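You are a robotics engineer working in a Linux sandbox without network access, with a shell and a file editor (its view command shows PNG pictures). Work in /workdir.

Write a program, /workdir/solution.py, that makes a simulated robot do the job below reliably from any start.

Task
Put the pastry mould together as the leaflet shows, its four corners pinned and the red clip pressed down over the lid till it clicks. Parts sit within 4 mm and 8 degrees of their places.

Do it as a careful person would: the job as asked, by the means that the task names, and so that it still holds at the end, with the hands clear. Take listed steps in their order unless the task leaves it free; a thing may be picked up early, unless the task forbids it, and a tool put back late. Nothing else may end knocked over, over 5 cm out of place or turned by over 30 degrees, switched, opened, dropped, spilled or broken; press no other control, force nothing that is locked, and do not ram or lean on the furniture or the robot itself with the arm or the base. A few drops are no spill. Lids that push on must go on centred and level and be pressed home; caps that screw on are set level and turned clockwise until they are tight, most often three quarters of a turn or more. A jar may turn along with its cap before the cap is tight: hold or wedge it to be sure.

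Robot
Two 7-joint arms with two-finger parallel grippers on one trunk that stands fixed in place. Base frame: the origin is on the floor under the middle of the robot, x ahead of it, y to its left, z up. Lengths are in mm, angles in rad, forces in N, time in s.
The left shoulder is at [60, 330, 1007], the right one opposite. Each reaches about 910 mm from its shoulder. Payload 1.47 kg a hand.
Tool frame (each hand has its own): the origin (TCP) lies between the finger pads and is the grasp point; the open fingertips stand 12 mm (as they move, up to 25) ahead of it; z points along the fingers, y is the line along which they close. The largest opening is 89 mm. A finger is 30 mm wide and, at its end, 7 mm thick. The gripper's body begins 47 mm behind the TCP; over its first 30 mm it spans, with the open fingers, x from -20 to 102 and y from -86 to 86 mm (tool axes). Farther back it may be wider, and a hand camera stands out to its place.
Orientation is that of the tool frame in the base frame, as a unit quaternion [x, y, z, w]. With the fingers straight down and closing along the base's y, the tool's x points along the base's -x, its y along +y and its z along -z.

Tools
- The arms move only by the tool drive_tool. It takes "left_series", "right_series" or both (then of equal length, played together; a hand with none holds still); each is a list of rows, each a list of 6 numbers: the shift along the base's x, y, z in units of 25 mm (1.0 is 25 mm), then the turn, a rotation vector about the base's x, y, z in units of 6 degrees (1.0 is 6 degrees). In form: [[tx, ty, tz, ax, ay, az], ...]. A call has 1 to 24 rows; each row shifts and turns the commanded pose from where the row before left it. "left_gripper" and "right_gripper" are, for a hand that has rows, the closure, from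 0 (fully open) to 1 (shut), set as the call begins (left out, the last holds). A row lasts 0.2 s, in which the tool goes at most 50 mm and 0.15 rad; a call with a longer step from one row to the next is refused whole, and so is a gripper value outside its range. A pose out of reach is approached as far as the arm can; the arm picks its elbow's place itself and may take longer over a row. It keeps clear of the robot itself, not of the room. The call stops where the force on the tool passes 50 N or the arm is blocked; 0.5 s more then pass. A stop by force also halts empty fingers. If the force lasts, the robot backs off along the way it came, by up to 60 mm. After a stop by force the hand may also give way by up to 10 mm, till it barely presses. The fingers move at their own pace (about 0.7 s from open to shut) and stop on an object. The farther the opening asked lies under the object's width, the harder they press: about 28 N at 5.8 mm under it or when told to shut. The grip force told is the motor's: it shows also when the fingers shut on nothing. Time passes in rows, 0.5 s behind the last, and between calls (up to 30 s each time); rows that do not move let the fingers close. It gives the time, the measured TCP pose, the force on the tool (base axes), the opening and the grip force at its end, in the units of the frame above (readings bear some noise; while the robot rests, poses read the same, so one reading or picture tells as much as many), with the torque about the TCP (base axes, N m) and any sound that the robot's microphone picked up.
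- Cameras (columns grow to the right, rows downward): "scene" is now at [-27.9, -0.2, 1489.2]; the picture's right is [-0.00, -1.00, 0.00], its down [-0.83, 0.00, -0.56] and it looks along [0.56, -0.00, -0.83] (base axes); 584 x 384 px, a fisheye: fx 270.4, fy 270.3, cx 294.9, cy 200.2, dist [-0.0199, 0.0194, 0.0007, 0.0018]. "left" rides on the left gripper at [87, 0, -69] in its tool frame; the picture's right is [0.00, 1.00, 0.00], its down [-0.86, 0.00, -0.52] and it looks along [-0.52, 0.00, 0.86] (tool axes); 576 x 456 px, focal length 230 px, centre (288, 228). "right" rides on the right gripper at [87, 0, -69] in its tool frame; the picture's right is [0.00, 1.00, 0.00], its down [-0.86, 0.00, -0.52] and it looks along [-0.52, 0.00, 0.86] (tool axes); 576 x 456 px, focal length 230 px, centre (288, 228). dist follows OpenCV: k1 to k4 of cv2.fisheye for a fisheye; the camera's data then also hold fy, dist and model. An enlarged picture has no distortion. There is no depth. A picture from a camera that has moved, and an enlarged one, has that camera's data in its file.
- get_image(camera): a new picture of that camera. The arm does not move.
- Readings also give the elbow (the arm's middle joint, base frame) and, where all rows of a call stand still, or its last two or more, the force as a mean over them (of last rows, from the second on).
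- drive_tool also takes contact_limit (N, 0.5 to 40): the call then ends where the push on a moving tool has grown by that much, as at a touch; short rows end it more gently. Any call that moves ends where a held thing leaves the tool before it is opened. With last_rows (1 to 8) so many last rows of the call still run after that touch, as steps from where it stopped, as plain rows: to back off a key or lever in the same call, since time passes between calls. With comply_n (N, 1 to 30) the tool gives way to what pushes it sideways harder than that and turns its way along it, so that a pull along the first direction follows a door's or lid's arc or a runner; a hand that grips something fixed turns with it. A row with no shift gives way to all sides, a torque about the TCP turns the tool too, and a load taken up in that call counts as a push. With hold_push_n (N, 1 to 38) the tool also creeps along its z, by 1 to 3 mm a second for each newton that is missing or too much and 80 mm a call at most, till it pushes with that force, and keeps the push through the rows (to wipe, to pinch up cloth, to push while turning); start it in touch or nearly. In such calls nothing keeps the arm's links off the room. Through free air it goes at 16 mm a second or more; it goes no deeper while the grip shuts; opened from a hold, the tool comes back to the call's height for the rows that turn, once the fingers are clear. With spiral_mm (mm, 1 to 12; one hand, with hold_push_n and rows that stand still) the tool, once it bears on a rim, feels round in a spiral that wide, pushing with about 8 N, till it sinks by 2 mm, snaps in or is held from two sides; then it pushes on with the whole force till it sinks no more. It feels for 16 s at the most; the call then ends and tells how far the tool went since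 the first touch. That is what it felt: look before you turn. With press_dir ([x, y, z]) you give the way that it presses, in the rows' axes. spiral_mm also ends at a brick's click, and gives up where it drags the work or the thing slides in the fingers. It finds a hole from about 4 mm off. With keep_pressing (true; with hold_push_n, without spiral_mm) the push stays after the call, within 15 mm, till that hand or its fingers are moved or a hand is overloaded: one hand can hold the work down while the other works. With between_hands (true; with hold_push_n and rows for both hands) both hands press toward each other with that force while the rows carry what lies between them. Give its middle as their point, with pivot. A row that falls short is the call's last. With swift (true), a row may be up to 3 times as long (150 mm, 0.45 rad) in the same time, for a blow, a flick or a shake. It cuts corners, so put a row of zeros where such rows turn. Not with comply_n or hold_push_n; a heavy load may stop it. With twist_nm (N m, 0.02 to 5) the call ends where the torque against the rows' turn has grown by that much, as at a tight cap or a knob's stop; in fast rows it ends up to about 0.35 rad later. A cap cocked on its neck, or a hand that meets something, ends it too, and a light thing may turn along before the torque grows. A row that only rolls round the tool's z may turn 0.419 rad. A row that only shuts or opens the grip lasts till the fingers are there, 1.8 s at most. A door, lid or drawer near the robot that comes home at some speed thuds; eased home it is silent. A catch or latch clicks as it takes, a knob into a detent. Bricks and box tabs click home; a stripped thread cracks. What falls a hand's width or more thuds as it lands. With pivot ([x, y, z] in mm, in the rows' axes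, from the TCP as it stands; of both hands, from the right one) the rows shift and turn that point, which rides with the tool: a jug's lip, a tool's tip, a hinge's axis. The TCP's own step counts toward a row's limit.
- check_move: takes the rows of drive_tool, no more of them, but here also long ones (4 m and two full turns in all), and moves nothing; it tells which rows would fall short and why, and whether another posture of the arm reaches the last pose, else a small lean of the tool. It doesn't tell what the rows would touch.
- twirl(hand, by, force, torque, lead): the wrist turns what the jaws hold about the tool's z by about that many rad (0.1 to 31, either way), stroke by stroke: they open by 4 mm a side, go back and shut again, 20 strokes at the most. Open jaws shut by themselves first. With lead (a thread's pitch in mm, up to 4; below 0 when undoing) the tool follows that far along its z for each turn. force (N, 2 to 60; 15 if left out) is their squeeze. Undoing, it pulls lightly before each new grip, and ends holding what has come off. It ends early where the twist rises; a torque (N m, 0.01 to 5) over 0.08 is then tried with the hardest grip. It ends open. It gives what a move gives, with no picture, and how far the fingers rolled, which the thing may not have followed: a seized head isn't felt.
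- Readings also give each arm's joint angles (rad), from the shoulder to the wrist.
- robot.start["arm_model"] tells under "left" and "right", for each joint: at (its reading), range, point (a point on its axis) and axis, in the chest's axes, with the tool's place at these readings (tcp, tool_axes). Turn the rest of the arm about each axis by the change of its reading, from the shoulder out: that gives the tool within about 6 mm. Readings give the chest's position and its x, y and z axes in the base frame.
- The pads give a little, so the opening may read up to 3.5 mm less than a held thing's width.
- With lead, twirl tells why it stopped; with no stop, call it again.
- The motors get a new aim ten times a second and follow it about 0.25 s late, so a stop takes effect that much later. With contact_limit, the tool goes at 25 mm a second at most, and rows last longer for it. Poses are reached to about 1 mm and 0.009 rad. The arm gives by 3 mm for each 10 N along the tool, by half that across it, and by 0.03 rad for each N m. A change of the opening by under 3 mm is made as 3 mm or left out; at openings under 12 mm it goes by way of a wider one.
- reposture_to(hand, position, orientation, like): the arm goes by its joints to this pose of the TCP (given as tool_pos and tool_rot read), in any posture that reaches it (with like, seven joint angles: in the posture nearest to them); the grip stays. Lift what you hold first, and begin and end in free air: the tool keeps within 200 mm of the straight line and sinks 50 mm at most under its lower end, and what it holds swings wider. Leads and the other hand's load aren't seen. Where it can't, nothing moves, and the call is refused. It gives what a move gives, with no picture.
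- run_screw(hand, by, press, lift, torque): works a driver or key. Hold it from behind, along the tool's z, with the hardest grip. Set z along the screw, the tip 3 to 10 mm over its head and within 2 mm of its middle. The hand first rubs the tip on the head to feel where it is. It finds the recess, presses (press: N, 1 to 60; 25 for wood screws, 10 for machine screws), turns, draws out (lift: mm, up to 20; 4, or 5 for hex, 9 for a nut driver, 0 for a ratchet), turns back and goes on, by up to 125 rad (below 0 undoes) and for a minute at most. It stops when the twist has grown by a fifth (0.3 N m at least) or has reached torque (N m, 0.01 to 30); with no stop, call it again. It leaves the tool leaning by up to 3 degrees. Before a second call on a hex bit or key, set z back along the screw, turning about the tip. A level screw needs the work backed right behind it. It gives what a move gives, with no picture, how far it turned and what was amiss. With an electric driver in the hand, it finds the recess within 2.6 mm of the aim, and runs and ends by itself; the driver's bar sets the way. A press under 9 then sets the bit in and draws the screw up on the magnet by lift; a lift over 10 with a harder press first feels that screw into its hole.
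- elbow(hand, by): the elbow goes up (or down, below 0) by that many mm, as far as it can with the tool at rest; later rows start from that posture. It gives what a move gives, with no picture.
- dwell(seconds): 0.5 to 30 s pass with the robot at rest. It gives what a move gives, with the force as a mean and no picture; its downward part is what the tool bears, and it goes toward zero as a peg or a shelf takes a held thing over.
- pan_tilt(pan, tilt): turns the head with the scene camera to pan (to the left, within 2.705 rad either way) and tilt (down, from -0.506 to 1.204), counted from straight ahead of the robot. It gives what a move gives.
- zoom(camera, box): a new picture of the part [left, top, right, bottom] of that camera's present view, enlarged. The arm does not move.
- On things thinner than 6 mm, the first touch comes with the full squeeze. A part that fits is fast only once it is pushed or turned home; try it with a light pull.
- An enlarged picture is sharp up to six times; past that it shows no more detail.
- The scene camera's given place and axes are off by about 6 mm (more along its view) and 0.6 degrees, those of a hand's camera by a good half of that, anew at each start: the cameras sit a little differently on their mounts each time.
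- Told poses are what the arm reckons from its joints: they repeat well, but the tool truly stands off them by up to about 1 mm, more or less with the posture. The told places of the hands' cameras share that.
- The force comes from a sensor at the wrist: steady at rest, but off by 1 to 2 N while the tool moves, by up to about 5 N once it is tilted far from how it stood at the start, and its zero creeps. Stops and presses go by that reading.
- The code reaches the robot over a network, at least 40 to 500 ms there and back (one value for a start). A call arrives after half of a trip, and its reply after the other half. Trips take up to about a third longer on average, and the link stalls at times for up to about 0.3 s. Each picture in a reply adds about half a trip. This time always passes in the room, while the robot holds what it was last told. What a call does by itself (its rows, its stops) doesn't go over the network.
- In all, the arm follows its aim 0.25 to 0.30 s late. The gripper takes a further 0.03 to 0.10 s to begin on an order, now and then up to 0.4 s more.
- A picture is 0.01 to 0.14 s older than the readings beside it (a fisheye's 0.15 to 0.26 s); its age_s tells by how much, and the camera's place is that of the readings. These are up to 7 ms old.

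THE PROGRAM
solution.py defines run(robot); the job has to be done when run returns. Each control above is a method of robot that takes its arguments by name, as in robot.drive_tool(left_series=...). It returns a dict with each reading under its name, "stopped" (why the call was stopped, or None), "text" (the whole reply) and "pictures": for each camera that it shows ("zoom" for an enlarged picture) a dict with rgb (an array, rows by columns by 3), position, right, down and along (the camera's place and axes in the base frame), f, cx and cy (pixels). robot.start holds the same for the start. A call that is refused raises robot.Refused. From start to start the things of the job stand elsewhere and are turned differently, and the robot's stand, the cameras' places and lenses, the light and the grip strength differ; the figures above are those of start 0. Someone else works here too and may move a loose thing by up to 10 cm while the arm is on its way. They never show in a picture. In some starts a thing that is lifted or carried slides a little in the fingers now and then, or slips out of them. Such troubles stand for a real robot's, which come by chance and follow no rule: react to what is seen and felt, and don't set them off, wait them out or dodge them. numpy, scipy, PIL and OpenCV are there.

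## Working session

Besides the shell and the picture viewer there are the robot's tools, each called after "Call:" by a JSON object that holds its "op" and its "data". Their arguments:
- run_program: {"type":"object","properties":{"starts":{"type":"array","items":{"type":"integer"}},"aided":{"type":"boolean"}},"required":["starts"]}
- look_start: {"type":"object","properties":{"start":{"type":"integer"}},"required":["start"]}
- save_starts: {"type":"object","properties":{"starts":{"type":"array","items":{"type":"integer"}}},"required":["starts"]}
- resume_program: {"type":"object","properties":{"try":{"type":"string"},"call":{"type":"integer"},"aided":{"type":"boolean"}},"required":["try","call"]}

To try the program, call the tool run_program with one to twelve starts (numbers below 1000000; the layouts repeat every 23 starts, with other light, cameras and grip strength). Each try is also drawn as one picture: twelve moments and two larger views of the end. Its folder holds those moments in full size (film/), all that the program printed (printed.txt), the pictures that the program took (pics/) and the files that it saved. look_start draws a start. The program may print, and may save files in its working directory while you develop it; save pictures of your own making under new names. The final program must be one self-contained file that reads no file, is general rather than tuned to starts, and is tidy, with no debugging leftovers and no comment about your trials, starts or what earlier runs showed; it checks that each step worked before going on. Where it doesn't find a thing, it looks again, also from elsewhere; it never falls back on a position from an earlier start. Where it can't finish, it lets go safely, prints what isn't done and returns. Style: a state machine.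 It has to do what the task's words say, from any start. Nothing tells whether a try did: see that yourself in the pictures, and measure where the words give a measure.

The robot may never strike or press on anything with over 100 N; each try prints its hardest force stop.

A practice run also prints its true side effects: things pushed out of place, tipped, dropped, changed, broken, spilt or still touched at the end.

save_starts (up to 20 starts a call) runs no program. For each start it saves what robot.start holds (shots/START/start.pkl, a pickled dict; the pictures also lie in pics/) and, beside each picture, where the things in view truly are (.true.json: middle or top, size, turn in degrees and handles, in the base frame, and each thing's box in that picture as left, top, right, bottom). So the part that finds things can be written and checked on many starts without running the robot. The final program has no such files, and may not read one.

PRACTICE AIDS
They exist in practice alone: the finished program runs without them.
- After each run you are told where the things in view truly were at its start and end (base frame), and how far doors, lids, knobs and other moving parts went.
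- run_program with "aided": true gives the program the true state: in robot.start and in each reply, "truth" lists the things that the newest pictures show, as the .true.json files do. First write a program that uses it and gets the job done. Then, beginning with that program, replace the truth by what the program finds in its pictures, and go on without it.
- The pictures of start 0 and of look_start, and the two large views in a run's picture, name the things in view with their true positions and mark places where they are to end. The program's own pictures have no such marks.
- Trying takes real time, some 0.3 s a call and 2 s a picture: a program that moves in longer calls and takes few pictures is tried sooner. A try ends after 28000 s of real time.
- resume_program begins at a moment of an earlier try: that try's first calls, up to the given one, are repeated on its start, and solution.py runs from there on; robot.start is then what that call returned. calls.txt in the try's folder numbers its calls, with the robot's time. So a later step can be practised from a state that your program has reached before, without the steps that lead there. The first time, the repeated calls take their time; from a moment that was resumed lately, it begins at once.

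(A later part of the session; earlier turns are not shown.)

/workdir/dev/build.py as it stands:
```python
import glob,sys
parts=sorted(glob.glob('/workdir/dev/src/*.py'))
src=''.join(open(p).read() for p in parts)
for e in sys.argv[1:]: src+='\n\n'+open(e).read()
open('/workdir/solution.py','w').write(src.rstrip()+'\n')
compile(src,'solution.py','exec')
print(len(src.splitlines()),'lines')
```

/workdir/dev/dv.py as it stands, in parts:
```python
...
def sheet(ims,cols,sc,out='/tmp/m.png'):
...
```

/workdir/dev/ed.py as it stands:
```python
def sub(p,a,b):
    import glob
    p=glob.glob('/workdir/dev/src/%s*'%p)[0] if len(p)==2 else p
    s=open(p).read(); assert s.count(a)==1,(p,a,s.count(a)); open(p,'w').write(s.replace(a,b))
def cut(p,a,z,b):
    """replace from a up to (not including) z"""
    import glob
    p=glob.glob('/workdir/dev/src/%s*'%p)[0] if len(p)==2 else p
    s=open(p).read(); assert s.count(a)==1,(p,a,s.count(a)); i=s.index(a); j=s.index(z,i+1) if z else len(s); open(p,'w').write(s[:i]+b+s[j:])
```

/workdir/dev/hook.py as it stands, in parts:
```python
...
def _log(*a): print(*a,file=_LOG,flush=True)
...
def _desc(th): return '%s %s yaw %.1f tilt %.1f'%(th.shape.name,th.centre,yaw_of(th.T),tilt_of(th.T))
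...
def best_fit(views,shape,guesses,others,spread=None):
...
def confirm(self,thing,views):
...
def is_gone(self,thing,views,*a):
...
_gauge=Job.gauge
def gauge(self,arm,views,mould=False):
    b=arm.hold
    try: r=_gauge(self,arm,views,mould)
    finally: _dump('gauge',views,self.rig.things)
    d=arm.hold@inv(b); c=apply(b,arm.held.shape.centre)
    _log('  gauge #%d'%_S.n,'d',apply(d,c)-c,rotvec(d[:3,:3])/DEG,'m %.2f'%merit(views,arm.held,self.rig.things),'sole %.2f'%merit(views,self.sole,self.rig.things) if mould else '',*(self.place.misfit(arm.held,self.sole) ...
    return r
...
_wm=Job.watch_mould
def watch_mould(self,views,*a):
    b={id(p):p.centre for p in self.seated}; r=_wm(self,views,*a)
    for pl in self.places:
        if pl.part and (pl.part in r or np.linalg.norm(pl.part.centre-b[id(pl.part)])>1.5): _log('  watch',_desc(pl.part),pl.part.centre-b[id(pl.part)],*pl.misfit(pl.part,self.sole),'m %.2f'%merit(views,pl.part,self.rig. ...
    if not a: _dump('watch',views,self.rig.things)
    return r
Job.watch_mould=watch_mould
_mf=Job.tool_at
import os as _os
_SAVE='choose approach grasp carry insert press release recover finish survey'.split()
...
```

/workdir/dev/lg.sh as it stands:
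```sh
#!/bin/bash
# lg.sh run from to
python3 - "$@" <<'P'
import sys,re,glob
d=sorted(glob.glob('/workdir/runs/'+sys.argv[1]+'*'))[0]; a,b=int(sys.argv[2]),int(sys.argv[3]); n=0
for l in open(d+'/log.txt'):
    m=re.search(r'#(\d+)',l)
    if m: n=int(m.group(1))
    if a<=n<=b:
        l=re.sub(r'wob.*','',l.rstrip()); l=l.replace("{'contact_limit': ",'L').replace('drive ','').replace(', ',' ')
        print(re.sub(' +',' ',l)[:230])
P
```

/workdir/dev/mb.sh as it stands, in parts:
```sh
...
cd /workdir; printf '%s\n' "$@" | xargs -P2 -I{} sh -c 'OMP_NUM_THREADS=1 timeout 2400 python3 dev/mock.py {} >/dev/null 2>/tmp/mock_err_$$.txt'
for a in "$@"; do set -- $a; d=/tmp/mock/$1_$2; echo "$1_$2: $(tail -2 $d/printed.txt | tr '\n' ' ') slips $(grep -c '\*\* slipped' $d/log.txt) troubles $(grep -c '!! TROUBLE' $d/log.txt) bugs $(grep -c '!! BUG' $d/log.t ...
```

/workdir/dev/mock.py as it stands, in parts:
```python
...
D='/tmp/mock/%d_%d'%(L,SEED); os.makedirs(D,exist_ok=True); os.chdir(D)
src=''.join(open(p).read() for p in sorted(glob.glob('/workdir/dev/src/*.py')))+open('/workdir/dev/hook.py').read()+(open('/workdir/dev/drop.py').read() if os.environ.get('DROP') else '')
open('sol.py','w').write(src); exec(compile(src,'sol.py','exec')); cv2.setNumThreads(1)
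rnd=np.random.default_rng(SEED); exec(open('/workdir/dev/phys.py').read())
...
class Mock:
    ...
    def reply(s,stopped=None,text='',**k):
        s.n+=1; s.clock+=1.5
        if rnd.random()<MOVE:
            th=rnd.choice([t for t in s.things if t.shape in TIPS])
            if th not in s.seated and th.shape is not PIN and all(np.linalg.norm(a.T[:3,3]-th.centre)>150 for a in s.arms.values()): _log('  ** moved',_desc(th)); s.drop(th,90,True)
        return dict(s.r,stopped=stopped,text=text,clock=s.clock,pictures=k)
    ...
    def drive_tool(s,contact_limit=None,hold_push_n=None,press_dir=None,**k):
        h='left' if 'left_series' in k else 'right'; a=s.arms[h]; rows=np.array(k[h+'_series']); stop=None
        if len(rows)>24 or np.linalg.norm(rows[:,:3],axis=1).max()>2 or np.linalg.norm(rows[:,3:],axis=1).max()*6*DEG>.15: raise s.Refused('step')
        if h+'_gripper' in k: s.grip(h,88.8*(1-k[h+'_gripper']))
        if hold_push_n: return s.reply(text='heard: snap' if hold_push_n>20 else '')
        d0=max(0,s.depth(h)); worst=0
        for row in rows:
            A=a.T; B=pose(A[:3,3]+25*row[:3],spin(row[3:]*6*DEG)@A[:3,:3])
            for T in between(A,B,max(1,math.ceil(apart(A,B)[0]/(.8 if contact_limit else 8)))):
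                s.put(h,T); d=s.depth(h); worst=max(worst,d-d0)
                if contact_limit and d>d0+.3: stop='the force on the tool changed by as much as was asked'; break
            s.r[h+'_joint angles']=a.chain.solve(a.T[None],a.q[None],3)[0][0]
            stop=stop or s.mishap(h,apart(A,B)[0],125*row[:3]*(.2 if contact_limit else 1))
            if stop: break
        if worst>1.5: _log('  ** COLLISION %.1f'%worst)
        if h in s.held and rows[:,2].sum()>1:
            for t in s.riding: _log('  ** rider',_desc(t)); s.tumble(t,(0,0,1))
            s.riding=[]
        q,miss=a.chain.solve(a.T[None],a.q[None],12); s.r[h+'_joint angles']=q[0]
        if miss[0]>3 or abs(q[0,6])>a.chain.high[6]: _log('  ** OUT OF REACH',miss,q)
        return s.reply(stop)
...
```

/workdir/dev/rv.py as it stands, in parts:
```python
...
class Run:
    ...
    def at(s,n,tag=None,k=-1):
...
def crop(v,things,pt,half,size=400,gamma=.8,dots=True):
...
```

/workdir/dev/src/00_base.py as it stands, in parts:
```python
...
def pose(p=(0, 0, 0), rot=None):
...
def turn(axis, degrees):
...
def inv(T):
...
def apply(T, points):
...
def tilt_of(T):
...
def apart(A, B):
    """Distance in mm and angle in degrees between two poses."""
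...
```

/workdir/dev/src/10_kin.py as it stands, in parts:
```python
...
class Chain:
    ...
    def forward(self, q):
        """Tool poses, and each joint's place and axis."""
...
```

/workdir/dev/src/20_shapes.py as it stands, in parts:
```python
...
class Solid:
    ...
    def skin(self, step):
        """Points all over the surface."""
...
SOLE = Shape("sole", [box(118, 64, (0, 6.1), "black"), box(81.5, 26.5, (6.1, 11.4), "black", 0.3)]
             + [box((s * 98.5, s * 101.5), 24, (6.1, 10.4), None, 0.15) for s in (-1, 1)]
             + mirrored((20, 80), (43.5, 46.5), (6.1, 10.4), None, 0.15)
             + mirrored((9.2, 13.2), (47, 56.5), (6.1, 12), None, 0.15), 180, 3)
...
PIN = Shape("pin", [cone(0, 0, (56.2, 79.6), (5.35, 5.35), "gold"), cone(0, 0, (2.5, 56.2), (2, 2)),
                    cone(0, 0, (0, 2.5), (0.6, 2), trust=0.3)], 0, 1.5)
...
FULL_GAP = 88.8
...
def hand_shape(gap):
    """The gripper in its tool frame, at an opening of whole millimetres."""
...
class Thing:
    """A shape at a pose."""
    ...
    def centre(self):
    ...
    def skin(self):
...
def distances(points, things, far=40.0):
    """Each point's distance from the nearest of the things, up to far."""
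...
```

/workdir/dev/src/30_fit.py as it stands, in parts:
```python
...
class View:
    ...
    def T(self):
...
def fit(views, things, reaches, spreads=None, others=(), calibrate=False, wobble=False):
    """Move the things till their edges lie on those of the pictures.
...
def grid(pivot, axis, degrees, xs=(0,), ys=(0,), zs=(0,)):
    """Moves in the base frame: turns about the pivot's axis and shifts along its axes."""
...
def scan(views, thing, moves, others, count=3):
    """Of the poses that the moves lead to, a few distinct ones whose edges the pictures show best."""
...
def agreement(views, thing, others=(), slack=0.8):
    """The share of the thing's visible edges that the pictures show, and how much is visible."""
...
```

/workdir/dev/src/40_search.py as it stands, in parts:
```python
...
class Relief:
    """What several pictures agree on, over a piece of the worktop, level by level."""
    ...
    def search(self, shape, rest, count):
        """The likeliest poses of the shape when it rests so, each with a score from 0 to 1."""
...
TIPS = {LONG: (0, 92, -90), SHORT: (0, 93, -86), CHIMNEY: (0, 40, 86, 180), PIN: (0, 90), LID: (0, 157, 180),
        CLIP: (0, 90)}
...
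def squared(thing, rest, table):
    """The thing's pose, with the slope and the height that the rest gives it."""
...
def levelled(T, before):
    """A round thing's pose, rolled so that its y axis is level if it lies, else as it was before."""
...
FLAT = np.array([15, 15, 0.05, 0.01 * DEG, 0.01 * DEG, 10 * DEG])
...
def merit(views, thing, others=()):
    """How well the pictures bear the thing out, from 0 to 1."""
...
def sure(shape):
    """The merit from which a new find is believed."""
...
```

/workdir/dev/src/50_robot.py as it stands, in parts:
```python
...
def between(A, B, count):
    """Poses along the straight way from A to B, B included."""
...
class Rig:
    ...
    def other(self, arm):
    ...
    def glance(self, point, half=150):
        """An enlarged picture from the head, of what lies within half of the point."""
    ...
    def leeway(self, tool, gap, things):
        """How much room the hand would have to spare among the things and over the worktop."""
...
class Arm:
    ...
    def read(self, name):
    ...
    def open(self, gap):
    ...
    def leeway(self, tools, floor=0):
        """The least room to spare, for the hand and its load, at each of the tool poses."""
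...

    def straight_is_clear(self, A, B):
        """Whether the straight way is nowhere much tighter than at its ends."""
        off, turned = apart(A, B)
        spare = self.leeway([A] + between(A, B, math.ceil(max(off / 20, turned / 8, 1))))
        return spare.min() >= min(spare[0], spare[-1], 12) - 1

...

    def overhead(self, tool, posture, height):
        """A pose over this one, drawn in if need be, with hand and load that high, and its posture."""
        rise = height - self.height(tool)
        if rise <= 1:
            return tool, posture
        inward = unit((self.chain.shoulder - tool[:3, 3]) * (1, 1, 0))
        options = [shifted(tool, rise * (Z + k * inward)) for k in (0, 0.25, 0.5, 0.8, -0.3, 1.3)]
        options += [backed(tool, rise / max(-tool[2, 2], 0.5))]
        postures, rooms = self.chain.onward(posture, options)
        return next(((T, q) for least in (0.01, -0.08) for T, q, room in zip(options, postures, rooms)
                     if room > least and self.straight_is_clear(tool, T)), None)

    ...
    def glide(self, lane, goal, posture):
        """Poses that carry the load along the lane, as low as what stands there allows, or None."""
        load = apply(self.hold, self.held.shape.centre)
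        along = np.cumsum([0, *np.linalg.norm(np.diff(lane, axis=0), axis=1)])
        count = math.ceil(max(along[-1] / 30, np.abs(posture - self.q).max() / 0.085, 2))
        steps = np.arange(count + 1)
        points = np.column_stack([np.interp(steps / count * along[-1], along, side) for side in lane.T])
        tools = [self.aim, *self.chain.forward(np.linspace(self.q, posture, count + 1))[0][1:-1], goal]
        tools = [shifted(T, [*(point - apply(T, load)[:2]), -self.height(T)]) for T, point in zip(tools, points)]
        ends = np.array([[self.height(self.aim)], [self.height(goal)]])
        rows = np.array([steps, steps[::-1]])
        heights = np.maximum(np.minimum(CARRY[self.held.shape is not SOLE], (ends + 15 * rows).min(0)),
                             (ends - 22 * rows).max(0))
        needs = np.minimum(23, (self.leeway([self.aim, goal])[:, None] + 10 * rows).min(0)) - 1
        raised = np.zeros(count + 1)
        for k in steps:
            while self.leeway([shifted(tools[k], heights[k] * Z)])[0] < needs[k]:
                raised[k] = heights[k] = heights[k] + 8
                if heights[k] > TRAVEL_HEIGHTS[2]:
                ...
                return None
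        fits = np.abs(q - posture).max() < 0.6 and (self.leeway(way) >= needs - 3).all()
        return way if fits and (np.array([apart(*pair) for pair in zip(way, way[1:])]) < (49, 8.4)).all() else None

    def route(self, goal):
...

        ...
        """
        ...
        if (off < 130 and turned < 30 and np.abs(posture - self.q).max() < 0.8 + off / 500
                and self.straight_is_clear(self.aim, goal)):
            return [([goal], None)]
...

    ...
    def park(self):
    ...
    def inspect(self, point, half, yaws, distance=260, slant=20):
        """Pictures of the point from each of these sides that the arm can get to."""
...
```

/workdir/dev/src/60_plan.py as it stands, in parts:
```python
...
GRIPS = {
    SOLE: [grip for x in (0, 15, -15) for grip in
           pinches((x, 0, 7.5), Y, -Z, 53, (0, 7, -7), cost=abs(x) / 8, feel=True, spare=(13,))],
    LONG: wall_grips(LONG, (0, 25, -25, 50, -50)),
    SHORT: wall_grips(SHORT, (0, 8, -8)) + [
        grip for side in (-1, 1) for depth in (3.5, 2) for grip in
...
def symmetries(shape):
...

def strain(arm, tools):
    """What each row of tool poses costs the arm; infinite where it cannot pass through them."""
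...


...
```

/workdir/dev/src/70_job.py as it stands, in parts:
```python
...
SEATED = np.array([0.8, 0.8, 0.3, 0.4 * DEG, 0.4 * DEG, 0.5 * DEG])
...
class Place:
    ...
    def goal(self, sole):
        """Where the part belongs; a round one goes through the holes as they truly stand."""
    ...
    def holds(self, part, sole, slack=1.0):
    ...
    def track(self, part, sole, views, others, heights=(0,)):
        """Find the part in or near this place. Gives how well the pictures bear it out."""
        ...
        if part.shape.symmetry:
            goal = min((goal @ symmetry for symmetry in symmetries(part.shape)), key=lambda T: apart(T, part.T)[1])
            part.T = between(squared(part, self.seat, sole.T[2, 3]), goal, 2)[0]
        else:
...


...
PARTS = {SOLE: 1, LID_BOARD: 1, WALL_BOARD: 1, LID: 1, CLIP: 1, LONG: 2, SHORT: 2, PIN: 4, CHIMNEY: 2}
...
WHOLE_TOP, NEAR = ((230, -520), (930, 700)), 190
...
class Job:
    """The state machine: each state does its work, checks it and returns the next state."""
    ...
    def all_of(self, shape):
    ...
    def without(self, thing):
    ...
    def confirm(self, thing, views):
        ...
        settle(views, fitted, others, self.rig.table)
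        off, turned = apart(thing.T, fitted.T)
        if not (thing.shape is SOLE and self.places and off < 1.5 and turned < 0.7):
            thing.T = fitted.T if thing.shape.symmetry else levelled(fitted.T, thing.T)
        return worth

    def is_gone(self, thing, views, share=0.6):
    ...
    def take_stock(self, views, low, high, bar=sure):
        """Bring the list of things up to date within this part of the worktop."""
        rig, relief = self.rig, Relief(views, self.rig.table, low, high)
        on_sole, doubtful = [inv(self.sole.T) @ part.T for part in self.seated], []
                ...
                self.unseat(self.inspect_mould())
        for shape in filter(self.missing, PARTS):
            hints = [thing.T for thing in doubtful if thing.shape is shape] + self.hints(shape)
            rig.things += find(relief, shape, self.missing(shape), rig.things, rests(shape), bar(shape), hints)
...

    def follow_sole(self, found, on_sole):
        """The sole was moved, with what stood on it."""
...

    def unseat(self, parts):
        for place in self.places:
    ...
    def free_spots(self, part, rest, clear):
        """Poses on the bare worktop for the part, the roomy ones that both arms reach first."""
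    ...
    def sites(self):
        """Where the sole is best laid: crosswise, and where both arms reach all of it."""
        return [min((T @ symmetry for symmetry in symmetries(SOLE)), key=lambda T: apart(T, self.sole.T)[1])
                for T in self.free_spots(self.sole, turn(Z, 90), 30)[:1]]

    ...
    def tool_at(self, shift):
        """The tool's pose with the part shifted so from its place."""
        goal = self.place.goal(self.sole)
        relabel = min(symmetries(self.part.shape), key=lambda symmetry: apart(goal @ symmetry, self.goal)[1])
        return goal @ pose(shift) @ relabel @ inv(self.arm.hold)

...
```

```bash
cd /workdir && for r in 2001 2006 2004 2009; do awk '/^  plan pin/{p=$0} /^== grasp/{g=(p~/tilt (8|9|7)/); if(g){print "--" substr(p,7,44), substr(p,index(p," w "),22), substr(p,index(p,"lean"),7)}} g&&/#/&&/drive/{n++; if($0~/contact_limit.: 5|n2  /) last=last " | z" $0; } /^  confirm pin/{c=$0} /TROUBLE/{if(g)print "      " $0; g=0} /^== release/{if(g)print "      released"; g=0}' runs/024_start$r/log.txt; done | cut -c1-120 | paste - - | sed 's/  */ /g' | cut -c1-170; dev/lg.sh 024_start2001 290 420 | grep -B7 "did not close\|slipped out" | sed 's/ wob.*//' | cut -c1-120 | grep -v "^==\|^ route\|posture" | head -50
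```

```text
-- pin [ 579.5 -230.4 756.3] yaw -41.0 tilt 9 w 11 gap 31 skew 0 fe lean 45	 released
-- pin [ 507. -281.5 744.3] yaw 91.6 tilt 90 w 4 gap 20 skew 0 fee lean 0 	 !! TROUBLE the right hand did not close rightly on the pin
-- pin [ 504.2 -282. 744.3] yaw -84.1 tilt 9 w 4 gap 20 skew 0 fee lean 15	 !! TROUBLE the left hand did not close rightly on the pin
-- pin [ 508. -282.3 744.3] yaw 95.9 tilt 90 w 4 gap 20 skew 0 fee lean 0 	 !! TROUBLE the right hand did not close rightly on the pin
-- pin [ 499.4 -283.5 744.2] yaw -84.7 tilt 9 w 4 gap 14 skew 0 fee lean 15	 !! TROUBLE the pin slipped out of the right hand
-- pin [ 427.4 -280.4 744.2] yaw 119.5 tilt 9 w 11 gap 31 skew 0 fe lean 45	 !! TROUBLE the pin slipped out of the right hand
-- pin [ 385.3 -278.3 744.2] yaw -75.4 tilt 9 w 11 gap 31 skew 0 fe lean 45	 released
-- pin [ 576.4 -140.4 744.4] yaw 35.1 tilt 90 w 10.7 gap 26.7 skew lean 0 	-- pin [521.5 -60.6 744.1] yaw -90.5 tilt 90.0 w 11 gap 31 skew 0 fe lean 45
 !! TROUBLE the pin slipped (forced)	-- pin [618.1 102. 744.2] yaw 109.6 tilt 90.0 w 11 gap 31 skew 0 fe lean 45
 !! TROUBLE the pin has left its place	-- pin [533.2 -96.1 744.3] yaw -137.8 tilt 90. w 11 gap 31 skew 0 fe lean 45
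 released	-- pin [ 422.7 -179.4 744.9] yaw -100.5 tilt w 11 gap 31 skew 0 fe lean 45
 released	-- pin [527.5 58.7 745.1] yaw -109.3 tilt 90. w 4 gap 20 skew 0 fee lean 0 
 released	-- pin [ 573.7 -101.2 751.7] yaw -35.3 tilt 9 w 4 gap 20 skew 0 fee lean 9 
 !! TROUBLE the left hand did not close rightly on the pin	-- pin [ 574.3 -100.4 751.6] yaw -34.5 tilt 9 w 4 gap 20 skew 0 fee lean 17
 !! TROUBLE the pin slipped (forced)	-- pin [597.4 -84.8 744.9] yaw 168.7 tilt 90.0 w 4 gap 20 skew 0 fee lean 0 
 released	-- pin [580.1 -49.6 755.7] yaw 78.2 tilt 90.0 w 11 gap 31 skew 0 fe lean 45
 released	-- pin [ 304.2 -162.2 743.7] yaw 162.5 tilt 9 w 11 gap 31 skew 0 fe lean 45
 released	-- pin [526.3 -3.6 743.8] yaw -164.2 tilt 90. w 4 gap 20 skew 0 fee lean 0 
 !! TROUBLE the pin slipped (forced)	-- pin [256.6 283.8 743.7] yaw -128.0 tilt 90. w 11 gap 31 skew 0 fe lean 45
 released	-- pin [ 557.6 -138.1 750.1] yaw -98.1 tilt 7 w 11 gap 31 skew 0 fe lean 32
 !! TROUBLE the long wall has left its place	-- pin [591.9 -48.6 744.8] yaw -164.4 tilt 90. w 11 gap 31 skew 0 fe lean 45
 !! TROUBLE the short wall has left its place	-- pin [519.2 -40.6 744.7] yaw -90.4 tilt 90.0 w 11 gap 31 skew 0 fe lean 45
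 !! TROUBLE the short wall has left its place	-- pin [517.6 -41.7 744.8] yaw 89.8 tilt 90.0 w 11 gap 31 skew 0 fe lean 45
 released	-- pin [647.4 4.4 744.8] yaw -156.0 tilt 90. w 11 gap 31 skew 0 fe lean 45
 released	-- pin [ 617.2 -308.7 756.6] yaw 5.7 tilt 90. w 4 gap 20 skew 0 fee lean 15
 released	-- pin [412.3 -89.8 747.3] yaw 74.8 tilt 93.7 w 10.7 gap 26.7 skew lean 4 
-- pin [ 409.3 -143. 744.7] yaw 4.9 tilt 90. w 11 gap 31 skew 0 fe lean 45	 released
-- pin [520.4 -62.6 744.8] yaw -90.3 tilt 90.0 w 11 gap 31 skew 0 fe lean 45	 !! TROUBLE the pin slipped (forced)
-- pin [ 288. -130.5 744.7] yaw -21.5 tilt 9 w 11 gap 31 skew 0 fe lean 45	 released
 #356 608s r n1 [507.2 -268.6 812.6] F [-0.3 0.0 0.2] gap 19.6
 #357 610s r n8 L5.0} [506.9 -268.4 774.2] F [-0.4 -0.1 0.3] gap 19.6
 #358 612s r n11 L5.0} [507.4 -268.2 770.3] F [-0.4 0.0 1.0] gap 19.6 TOUCH
 #359 613s r n1 [507.5 -268.2 770.3] F [-0.4 0.0 0.6] gap 19.6
 #360 614s r n2 [507.2 -268.1 771.5] F [-0.2 0.1 2.9] gap 0.0
 #361 616s r n2 [507.6 -267.8 771.6] F [0.1 0.7 2.9] gap 10.7
!! TROUBLE the right hand did not close rightly on the pin
--
 #385 660s l n1 [483.6 -270.3 808.9] F [0.0 0.0 0.0] gap 19.2
 #386 662s l n8 L5.0} [492.9 -269.3 771.7] F [-0.1 0.0 -0.2] gap 19.2
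 #387 664s l n10 L5.0} [495.5 -269.8 767.8] F [0.0 0.2 0.0] gap 19.2 TOUCH
 #388 665s l n1 [494.6 -269.6 767.8] F [-0.1 0.0 -0.2] gap 19.2
 #389 667s l n2 [495.0 -269.6 768.9] F [-0.1 0.6 2.3] gap 0.0
 #390 668s l n2 [495.0 -269.5 767.8] F [0.2 0.0 -0.3] gap 10.7
!! TROUBLE the left hand did not close rightly on the pin
--
 #412 706s r n1 [506.5 -269.0 812.3] F [0.0 -0.1 0.6] gap 19.6
 #413 708s r n8 L5.0} [506.5 -269.3 774.5] F [0.0 0.0 0.3] gap 19.6
 #414 710s r n11 L5.0} [507.2 -269.3 770.3] F [-0.3 0.0 0.6] gap 19.6 TOUCH
 #415 710s r n1 [506.0 -269.4 770.3] F [-0.2 -0.1 0.1] gap 19.6
 #416 712s r n2 [506.1 -268.9 771.2] F [-0.6 0.0 3.2] gap 0.0
 #417 713s r n2 [506.3 -269.1 771.7] F [-0.8 -0.3 3.9] gap 10.7
!! TROUBLE the right hand did not close rightly on the pin
```

```bash
cd /workdir && for r in 2001 2006 2004 2009; do awk '/^  plan pin/{p=$0; g=(p~/ w 4 /); n=0} /^== grasp/{if(g)h=1} h&&/drive/{s=s " " $1 ":z" $(NF-7) $(NF-6) " gap" ; for(i=1;i<=NF;i++) if($i=="gap") s=s $(i+1)} /TROUBLE|^== (release|set_down|insert)/{if(h)print substr(s,1,1) s " => " substr($0,1,60); h=0; s=""}' runs/024_start$r/log.txt; done | sed -E 's/ #[0-9]+:z[^ ]* gap/ /g' | cut -c1-200; cat > /tmp/v.py <<'EOF'
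exec(open('/workdir/dev/dv.py').read()); exec(open('/workdir/dev/rv.py').read())
r=Run('024_start2001'); ims=[]
for n in [f[1] for f in r.fits if f[0]=='confirm' and 350<f[1]<440 and len(f[2])==4][:4]:
    vs,ths=r.at(n,'confirm'); pin=min((t for t in ths if t.shape is PIN),key=lambda t:np.linalg.norm(t.centre-(505,-282,744)))
    print(n,pin.centre,pin.T[:3,2])
    for v in (vs[0],vs[2]): v.mount.error=v.fitted; ims.append(crop(v,[pin],pin.centre,70,300))
sheet(ims,4,1)
EOF
OMP_NUM_THREADS=1 python3 /tmp/v.py
```

```text
  19.6 19.6 19.6 19.6 0.0 10.7 => !! TROUBLE the right hand did not close rightly on the pin
  19.2 19.2 19.2 19.2 0.0 10.7 => !! TROUBLE the left hand did not close rightly on the pin
  19.6 19.6 19.6 19.6 0.0 10.7 => !! TROUBLE the right hand did not close rightly on the pin
  13.7 13.7 13.7 13.7 4.1 4.1 0.0 => !! TROUBLE the pin slipped out of the right hand
  19.5 19.5 19.5 19.5 3.9 3.9 3.9 30.9 30.9 30.9 30.9 11.7 14.7 14.7 => == insert #384 pin
  20.1 20.1 20.1 20.1 0.0 10.8 => !! TROUBLE the left hand did not close rightly on the pin
  20.1 20.1 20.1 20.1 3.9 3.9 3.9 18.0 => !! TROUBLE the pin slipped (forced)
  20.7 20.7 21.6 19.5 3.9 3.9 3.9 3.9 30.9 30.9 30.9 30.9 11.1 14.7 14.7 14.7 => == insert #496 pin
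  19.2 19.2 19.2 19.2 4.1 4.1 4.1 30.8 30.8 30.8 30.8 11.2 14.8 14.8 => == insert #399 pin
  19.6 19.6 19.6 19.6 4.0 4.0 4.0 31.2 31.2 31.2 31.2 11.5 14.8 14.8 => == insert #671 pin
355 [ 507.   -281.19  744.45] [ 0.03 -1.    0.  ]
384 [ 502.31 -281.44  744.45] [ 0.11 -0.99 -0.  ]
411 [ 507.65 -282.35  744.4 ] [ 0.11 -0.99  0.  ]
439 [ 499.22 -283.85  744.36] [ 0.1  -0.99  0.  ]
```

View /tmp/m.png

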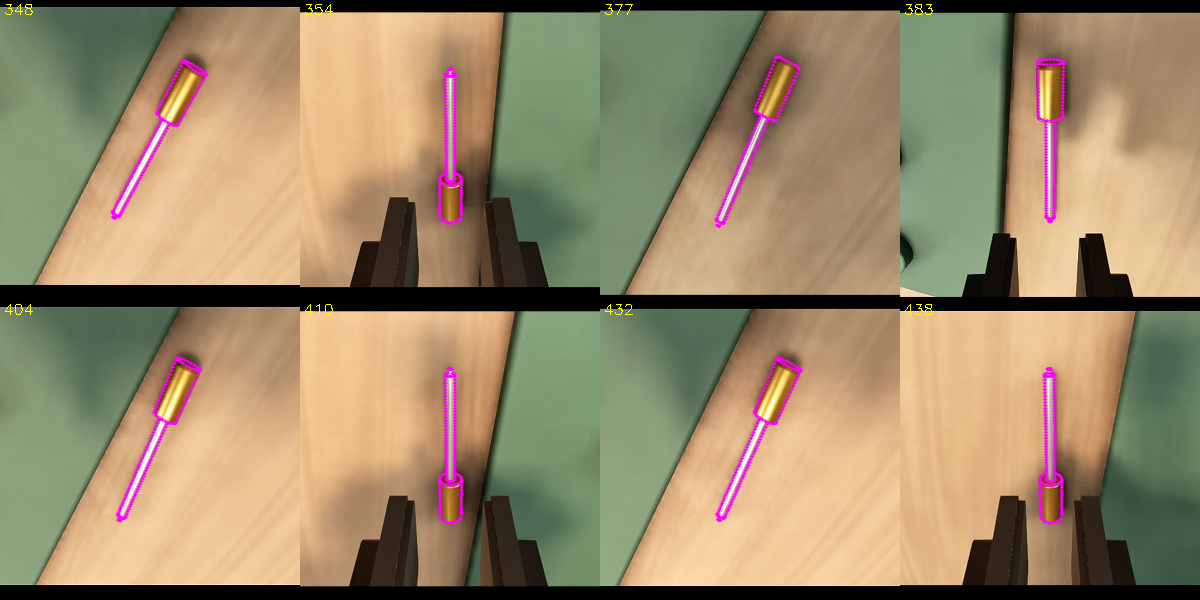

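```bash
cd /workdir && grep -n "def distances" -A22 dev/src/20_shapes.py && grep -n "skin" dev/src/20_shapes.py | head -20 && OMP_NUM_THREADS=1 python3 - <<'EOF'
exec(open('/workdir/dev/dv.py').read())
print({s.name:len(s.skin) for s in GRIPS}, len(hand_shape(20).skin))
print(PIN.skin[np.argsort(PIN.skin[:,2])][:,2].round().tolist()[::4])
EOF
```

```text
298:def distances(points, things, far=40.0):
299-    """Each point's distance from the nearest of the things, up to far."""
300-    result = np.full(len(points), far)
301-    for thing in things:
302-        local = apply(inv(thing.T), points)
303-        near = (np.abs(local - thing.shape.centre) < thing.shape.half + far).all(1)
304-        if near.any():
305-            result[near] = np.minimum(result[near], thing.shape.bulk.distance(local[near]))
306-    return result
307-
308-
70:    def skin(self, step):
154:        self.skin = np.concatenate([solid.skin(2 * step) for solid in solids])
160:        low, high = self.skin.min(0), self.skin.max(0)
250:        skins = [np.concatenate([solid.skin(step) for solid in solids]) for solids, step, _ in groups]
251:        self.skin = np.concatenate(skins)
252:        self.margin = np.repeat([margin for _, _, margin in groups], [len(skin) for skin in skins])
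254:        self.centre = (self.skin.min(0) + self.skin.max(0)) / 2
255:        self.half = self.skin.max(0) - self.centre
290:    def skin(self):
291:        return apply(self.T, self.shape.skin)
{'sole': 2910, 'long wall': 1542, 'short wall': 698, 'pin': 267, 'lid': 1948, 'clip': 720, 'chimney': 357} 2246
[0.0, 0.0, 2.0, 2.0, 2.0, 2.0, 5.0, 5.0, 8.0, 8.0, 11.0, 11.0, 14.0, 14.0, 17.0, 17.0, 20.0, 20.0, 23.0, 23.0, 26.0, 26.0, 29.0, 29.0, 32.0, 32.0, 35.0, 35.0, 38.0, 38.0, 41.0, 41.0, 44.0, 44.0, 47.0, 47.0, 50.0, 50.0, 53.0, 53.0, 56.0, 56.0, 56.0, 56.0, 56.0, 59.0, 59.0, 59.0, 62.0, 62.0, 62.0, 65.0, 65.0, 68.0, 68.0, 68.0, 71.0, 71.0, 71.0, 74.0, 74.0, 74.0, 77.0, 77.0, 80.0, 80.0, 80.0]
```

```bash
cd /workdir && cat > /tmp/e.py <<'EOF'
exec(open('/workdir/dev/ed.py').read())
cut('50','''    def straight_is_clear(self, A, B):''','''    def overhead(self''','''    def sweep(self, tools, floor=0):
        """The room to spare at the tighter end of the way through the tool poses, and at its tightest."""
        spare, inner = self.leeway(tools, floor), []
        for A, B, a, b in zip(tools, tools[1:], spare, spare[1:]):
            inner += between(A, B, math.ceil(np.dot(apart(A, B), (1, 2.5)) / max(4, min(a, b)) + 0.01))[:-1]
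        return min(spare[0], spare[-1]), min([*spare, *self.leeway(inner, floor)])

    def straight_is_clear(self, A, B, spare=-np.inf):
        """Whether the straight way leaves that much to spare, and is nowhere much tighter than at its ends."""
        off, turned = apart(A, B)
        ends, least = self.sweep([A] + between(A, B, math.ceil(max(off / 20, turned / 8, 1))))
        return least >= max(spare, min(ends, 12) - 1)

    def swing_is_clear(self, start, end):
        count = math.ceil(np.abs(end - start).max() / 0.1) + 2
        ends, least = self.sweep(self.chain.forward(np.linspace(start, end, count))[0], 70)
        return least >= max(8, min(ends, 28) - 3)

''')
sub('50','and self.straight_is_clear(self.aim, goal)):','and self.straight_is_clear(self.aim, goal, 5)):')
sub('50','''        fits = np.abs(q - posture).max() < 0.6 and (self.leeway(way) >= needs - 3).all()
        return way if fits and (np.array([apart(*pair) for pair in zip(way, way[1:])]) < (49, 8.4)).all() else None
''','''        strides = np.array([apart(A, B) for A, B in zip(way, way[1:])])
        if np.abs(q - posture).max() > 0.6 or (strides > (49, 8.4)).any() or (self.leeway(way) < needs - 3).any():
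            return None
        return way if self.sweep(way)[1] > 4 and self.straight_is_clear(self.aim, way[0]) else None
''')
sub('70','''        off, turned = apart(thing.T, fitted.T)
        if not (thing.shape is SOLE and self.places and off < 1.5 and turned < 0.7):
            thing.T = fitted.T if thing.shape.symmetry else levelled(fitted.T, thing.T)
        return worth
''','''        thing.T = fitted.T if thing.shape.symmetry else levelled(fitted.T, thing.T)
        return worth
''')
cut('70','''    def watch_mould(self''','''    def gauge(self''','''    def follow_mould(self, views, guesses):
        """The sole stays put unless the pictures clearly show it elsewhere; then all on it has gone along."""
        sole, mould = self.sole, [self.sole] + self.seated
        others = [thing for thing in self.rig.things if thing not in mould]
        least, move = max(sure(SOLE), merit(views, sole, self.rig.things) + 0.15), np.eye(4)
        for guess in guesses:
            guess = closest(guess, SOLE, sole.T)
            load = [Thing(part.shape, guess @ inv(sole.T) @ part.T) for part in self.seated]
            worth, fitted = best_fit(views, SOLE, [guess], others + load, FLAT)[0]
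            if worth > least and np.dot(apart(fitted.T, sole.T), (1, 2)) > 3.5:
                least, move = worth, fitted.T @ inv(sole.T)
        for thing in mould:
            thing.T = move @ thing.T

    def watch_mould(self, views, held=None, spread=None):
        """Fit the mould, and a part held over it, to new pictures. Gives the parts that seem amiss.

        A part that later ones hold fast cannot have slid far, so it takes more to doubt its measure.
        """
        sole, places, shifts = self.sole, [place for place in self.places if place.part], np.arange(-15, 16, 1.5)
        moves = grid(sole.T, Z, np.arange(-6, 6.1), shifts, shifts)
        self.follow_mould(views, scan(views, sole, moves, self.rig.things, 2))
        for place in places:
            place.track(place.part, sole, views, self.without(place.part))
        things, spreads = [sole] + self.seated, [None] + [SEATED] * len(places)
        if held:
            things, spreads = things + [held], spreads + [spread]
        fit(views, things, (2, 1.5, 1.2, 1.2), spreads, wobble=True)
        if self.is_gone(sole, views):
            return [sole]
        fast = {need for place in places for need in place.needs}
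        return [place.part for place in places if self.is_gone(place.part, views, 0.85)
                or not place.holds(place.part, sole, 1.6 if place in fast else 1)]

    def inspect_mould(self):
        """Look the mould over from all sides. Gives the parts that are amiss."""
        rig, arm, middle = self.rig, self.arm, self.sole.centre + 55 * Z
        rig.other(arm).park()
        arm.open(FULL_GAP)
        views = arm.inspect(middle, 130, (90, 180, 270), 260, 30)
        arm.park()
        views.append(rig.glance(middle, 200))
        relief = Relief(views, rig.table, middle[:2] - NEAR, middle[:2] + NEAR)
        self.follow_mould(views, [T for _, T in relief.search(SOLE, np.eye(4), 2)])
        return self.watch_mould(views)

''')
cut('70','''        rig, relief = self.rig, Relief(views, self.rig.table, low, high)''','''        for shape in filter(self.missing, PARTS):
            hints''','''        rig, doubtful = self.rig, []
        if self.places and self.watch_mould(views):
            self.unseat(self.inspect_mould())
        for thing in [thing for shape in PARTS for thing in self.all_of(shape) if thing not in self.seated]:
            inside = ((thing.centre[:2] > low) & (thing.centre[:2] < high)).all()
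            if not inside or thing.shape is SOLE and self.places or agreement(views, thing, rig.things)[1] < 40:
                continue
            if self.confirm(thing, views) <= (bar if thing.shape in TIPS else enough)(thing.shape):
                rig.things.remove(thing)
                doubtful.append(thing)
        relief = Relief(views, rig.table, low, high)
''')
cut('70','''    def follow_sole(self''','''    def unseat(self''','')
sub('70','''        return [min((T @ symmetry for symmetry in symmetries(SOLE)), key=lambda T: apart(T, self.sole.T)[1])
                for T in self.free_spots(self.sole, turn(Z, 90), 30)[:1]]''','''        return [closest(T, SOLE, self.sole.T) for T in self.free_spots(self.sole, turn(Z, 90), 30)[:1]]''')
sub('70','''            goal = min((goal @ symmetry for symmetry in symmetries(part.shape)), key=lambda T: apart(T, part.T)[1])
            part.T = between(squared(part, self.seat, sole.T[2, 3]), goal, 2)[0]''','''            part.T = between(squared(part, self.seat, sole.T[2, 3]), closest(goal, part.shape, part.T), 2)[0]''')
sub('70','''        goal = self.place.goal(self.sole)
        relabel = min(symmetries(self.part.shape), key=lambda symmetry: apart(goal @ symmetry, self.goal)[1])
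        return goal @ pose(shift) @ relabel @ inv(self.arm.hold)''','''        return closest(self.place.goal(self.sole) @ pose(shift), self.part.shape, self.goal) @ inv(self.arm.hold)''')
sub('60','''def strain(arm, tools):''','''def closest(T, shape, to):
    """Of the poses in which the shape looks as it does in T, the one that is turned least from to."""
    return min((T @ symmetry for symmetry in symmetries(shape)), key=lambda option: apart(option, to)[1])


def strain(arm, tools):''')
sub('/workdir/dev/hook.py','_mf=Job.tool_at\n','''_fm=Job.follow_mould
def follow_mould(self,views,g):
    b=self.sole.T; _fm(self,views,g)
    if apart(b,self.sole.T)[0]>.01: _log('  ** sole followed',_desc(self.sole),'%.1f %.1f'%apart(b,self.sole.T))
Job.follow_mould=follow_mould
''')
EOF
python3 /tmp/e.py && python3 dev/build.py dev/hook.py && cat > dev/fm.py <<'EOF'
# false shifts of the sole on recorded views: fm.py i/k
exec(open('/workdir/dev/dv.py').read()); exec(open('/workdir/dev/rv.py').read()); cv2.setNumThreads(1)
i,k=map(int,sys.argv[1].split('/')); rnd=np.random.default_rng(0); out=[]
for d in (sorted(glob.glob('/workdir/runs/020_*'))+sorted(glob.glob('/workdir/runs/023_start[34][78]'))+sorted(glob.glob('/workdir/runs/024_*')))[i::k]:
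    r=Run(d); n0=next((int(l.split()[2][1:]) for l in open(d+'/log.txt') if l.startswith('== calibrate')),9999)
    fs=[f for f in r.fits if f[1]>n0+25 and f[0] in('gauge','release','watch')]
    for f in [f for f in fs if f[0]=='watch'][::2]+[f for f in fs if f[0]!='watch'][::4]:
        views,things=r.at(f[1],f[0])
        for v in views: v.mount.error=v.fitted
        sole=next(t for t in things if t.shape is SOLE)
        if tilt_of(sole.T)>.5: continue
        sh=np.arange(-15,16,1.5); t0=time.time(); m0=merit(views,sole,things); res=[]
        for g in scan(views,sole,grid(sole.T,Z,np.arange(-6,6.1),sh,sh),things,2):
            w,ft=best_fit(views,SOLE,[g],[t for t in things if t is not sole],FLAT)[0]
            if np.dot(apart(ft.T,sole.T),(1,2))>3.5: res.append((w-m0,w,np.dot(apart(ft.T,sole.T),(1,2))))
        if res and max(res)[0]>.03 and max(res)[1]>.3: print(d[-14:],f[:2],len(views),'m0 %.2f gain %.2f worth %.2f off %.1f'%(m0,*max(res)),flush=True)
        out.append(time.time()-t0)
print(len(out),np.mean(out))
EOF
(OMP_NUM_THREADS=1 python3 dev/fm.py 0/2 > /tmp/a.txt 2>&1 & OMP_NUM_THREADS=1 python3 dev/fm.py 1/2 > /tmp/b.txt 2>&1; wait); cat /tmp/a.txt /tmp/b.txt
```

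```text
2569 lines
/024_start1008 ('gauge', 218) 3 m0 0.18 gain 0.54 worth 0.72 off 4.5
/024_start1008 ('gauge', 304) 2 m0 0.27 gain 0.27 worth 0.54 off 5.3
/024_start2001 ('gauge', 178) 2 m0 0.10 gain 0.39 worth 0.49 off 6.2
/024_start3000 ('gauge', 235) 3 m0 0.11 gain 0.47 worth 0.58 off 6.3
167 0.4792256883518425
/024_start3004 ('gauge', 394) 3 m0 0.31 gain 0.12 worth 0.42 off 4.7
181 0.4863136012251206
```

```bash
cd /workdir && cat > /tmp/v.py <<'EOF'
exec(open('/workdir/dev/dv.py').read()); exec(open('/workdir/dev/rv.py').read())
for d,n in (('024_start1008',218),('024_start1008',304),('024_start2001',178),('024_start3000',235),('024_start3004',394)):
    r=Run(d); vs,ths=r.at(n,'gauge')
    for v in vs: v.mount.error=v.fitted
    s=next(t for t in ths if t.shape is SOLE); print(d,n,[round(agreement([v],s,ths)[1]) for v in vs])
for d in ('020_start41','023_start47'):
    r=Run(d); a=[]
    for f in r.fits:
        if f[0]=='release':
            vs,ths=r.at(f[1],f[0])
            for v in vs: v.mount.error=v.fitted
            s=next(t for t in ths if t.shape is SOLE); a.append([round(agreement([v],s,ths)[1]) for v in vs])
    print(a)
EOF
OMP_NUM_THREADS=1 python3 /tmp/v.py
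```

```text
024_start1008 218 [12, 0, 46]
024_start1008 304 [93, 0]
024_start2001 178 [31, 0]
024_start3000 235 [0, 0, 74]
024_start3004 394 [0, 0, 34]
[[131, 157], [85, 129], [71, 134], [71, 129], [90, 132], [91, 131], [66, 114], [28, 119], [61, 114], [38, 114], [25, 114], [29, 112]]
[[124, 155], [79, 132], [72, 131], [74, 129], [91, 129], [27, 128], [39, 120], [40, 112], [61, 111], [38, 111], [26, 111], [27, 109]]
```

```bash
cd /workdir && cat > /tmp/e.py <<'EOF'
exec(open('/workdir/dev/ed.py').read())
sub('70','''            if worth > least and np.dot(apart(fitted.T, sole.T), (1, 2)) > 3.5:
''','''            if (worth > least and np.dot(apart(fitted.T, sole.T), (1, 2)) > 3.5
                    and agreement(views, fitted, others + load)[1] > 110):
''')
M='/workdir/dev/mock.py'
sub(M,"(.8 if contact_limit else 8)","(.8 if contact_limit else 3 if h in s.held else 8)")
sub(M,"if worst>1.5: _log","if worst>.8: _log")
sub(M,"        if rnd.random()<MOVE:\n","""        if os.environ.get('SOLEMOVE') and s.n>80 and rnd.random()<float(os.environ['SOLEMOVE']) and all(np.linalg.norm(a.T[:3,3]-s.sole.centre)>220 for a in s.arms.values()):
            mv=[s.sole,*s.seated]; far=rnd.choice([6,15,50])
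            for k in range(200):
                M=pose(s.sole.centre+np.r_[rnd.normal(0,far,2),0])@turn(Z,rnd.normal(0,far/5))@pose(-s.sole.centre); P=apply(M,s.sole.skin)
                if P[:,0].min()>s.near+10 and distances(P,[t for t in s.things if t not in mv]).min()>15:
                    for t in mv: t.T=M@t.T
                    _log('  ** sole moved',_desc(s.sole)); break
        if rnd.random()<MOVE:
""")
sub('/workdir/dev/mb.sh',"drop $(grep","follow $(grep -c 'sole followed' $d/log.txt)/$(grep -c 'sole moved' $d/log.txt) drop $(grep")
EOF
python3 /tmp/e.py; (SOLEMOVE=0.02 dev/mb.sh "0 121 0.1" "1 122 0.1" "4 123 0.1" "6 124 0.1"; ONLY=PIN MAXSLIP=5 dev/mb.sh "2 125 2" "7 126 2" "8 127 2" "19 128 2" ) > /tmp/mb1.txt 2>&1; cat /tmp/mb1.txt
```

```text
Still running in the background as job /tmp/bash_jobs.1000/ea0ba6f09567 (pid 15810).
```

```bash
cd /workdir && python3 dev/sum.py 024_start3004 0 | cut -c1-175 | head -40; python3 dev/sum.py 024_start3000 0 | cut -c1-175 | grep -v plan | head -20; for r in 2001 2004 2006 1014; do grep -B8 "TROUBLE the \(mould seems\|pin has left\|short wall slipped out\)" runs/024_start$r/log.txt | grep "AMISS\|TROUBLE\|STOP" | cut -c1-170; done
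```

```text
##### 024_start3004
#29  plan sole [589 46 746 ] 90 tilt 0 left w 53 gap 66 feel True lean 0 0 0.2s
== insert #198 lid   ** forced drop 5/16 lid [ 633.2 -110.2  862. ] yaw -89.6 tilt 0.2
== insert #198 lid !! TROUBLE the lid slipped (forced)
== hand_over #226 lid   ** forced drop 24/25 lid [ 371.9 -214.4  893. ] yaw 39.5 tilt 95.5
== hand_over #226 lid !! TROUBLE the lid slipped (forced)
#276  plan lid [312 -92 751] 124 tilt 180 left w 63 gap 77 lean 0 5 aside True 4.1s
#335  plan short wall [405 -53 781] -178 tilt 0 left w 3 gap 25 lean 15 2 aside True 1.5s
  lost long wall [415.7  39.3 781.8] yaw -89.8 tilt 0.2
  lost long wall [341.8  40.3 781.9] yaw 89.7 tilt 0.1
  lost short wall [378.  132.2 781.9] yaw -0.2 tilt 0.1
#372  plan long wall [375 48 760] 89 tilt 89 left w 3 gap 15 feel True lean 3 4 1.9s
== insert #401 long wall !! TROUBLE the long wall met something over its place
#427  plan short wall [414 157 751 ] -6 tilt 91 left w 3 gap 15 feel True lean 2 4 aside True 1.4s
== hand_over #442 short wall !! TROUBLE reposture_to was refused: it found no way there; nothing moved
#469  plan long wall [469 36 749 ] -90 tilt 105 left w 3 gap 15 skew 10 feel True lean 6 5 3.2s
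== approach #515 long wall !! TROUBLE the short wall is not where it was
  lost short wall [509.3  40.5 774.9] yaw 90.3 tilt 0.0
== insert #694 clip   ** forced drop 13/18 clip [524.   11.3 879.7] yaw -90.2 tilt 0.3
== insert #694 clip !! TROUBLE the clip slipped (forced)
== insert #767 chimney   ** forced drop 15/59 chimney [ 488.8 -194.8  842.8] yaw 100.5 tilt 0.7
== insert #767 chimney !! TROUBLE the chimney slipped (forced)
== insert #823 chimney   ** forced drop 31/47 chimney [521.1  49.8 843.1] yaw -28.2 tilt 0.2
== insert #823 chimney !! TROUBLE the chimney slipped (forced)
  >> The mould is put together.
##### 024_start3000
== insert #198 lid   ** forced drop 4/15 lid [623.  -57.7 863.2] yaw 90.3 tilt 0.1
== insert #198 lid !! TROUBLE the lid slipped (forced)
== insert #243 lid   ** forced drop 18/54 lid [507.8  81.1 873.6] yaw -27.3 tilt 61.2
== insert #243 lid !! TROUBLE the lid slipped (forced)
== insert #292 clip   ** forced drop 13/16 clip [444.9  50.3 911.2] yaw 89.8 tilt 0.2
== insert #292 clip !! TROUBLE the clip slipped (forced)
== insert #365 chimney   ** forced drop 5/17 chimney [519.3 -55.7 843.7] yaw 89.9 tilt 0.2
== insert #365 chimney !! TROUBLE the chimney slipped (forced)
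== approach #378 chimney !! TROUBLE the chimney is not where it was
== insert #438 chimney   ** forced drop 5/19 chimney [ 531.7 -354.   843.6] yaw 89.8 tilt 0.2
== insert #438 chimney !! TROUBLE the chimney slipped (forced)
  >> The mould is put together.
  watch pin [339.4 -60.4 795.9] yaw -179.7 tilt 1.5 [ 0.8 -4.7 -0. ] [-0.8  5.2  0. ] 0.14471715248493808 m 0.68 AMISS
  watch pin [339.  -60.1 795.9] yaw -179.7 tilt 0.7 [-0.4  0.3  0.1] [0.3 5.2 0. ] 0.5955901366924784 m 0.78 AMISS
!! TROUBLE the pin has left its place
  watch pin [397.6 132.3 795.1] yaw 0.0 tilt 3.1 [-3.2 -1.  -0.2] [-4.9 -2.  -0. ] 0.16375351590006643 m 0.26 AMISS
!! TROUBLE the mould seems to have been disturbed
     #284 546s drive l n9 {'contact_limit': 8} [492.0, 199.9, 792.8] F [-0.6, -0.3, 1.3] gap 0.0 STOP stopped in row 6 (left hand): the held thing left the tool; the comm
!! TROUBLE the short wall slipped out of the left hand
```

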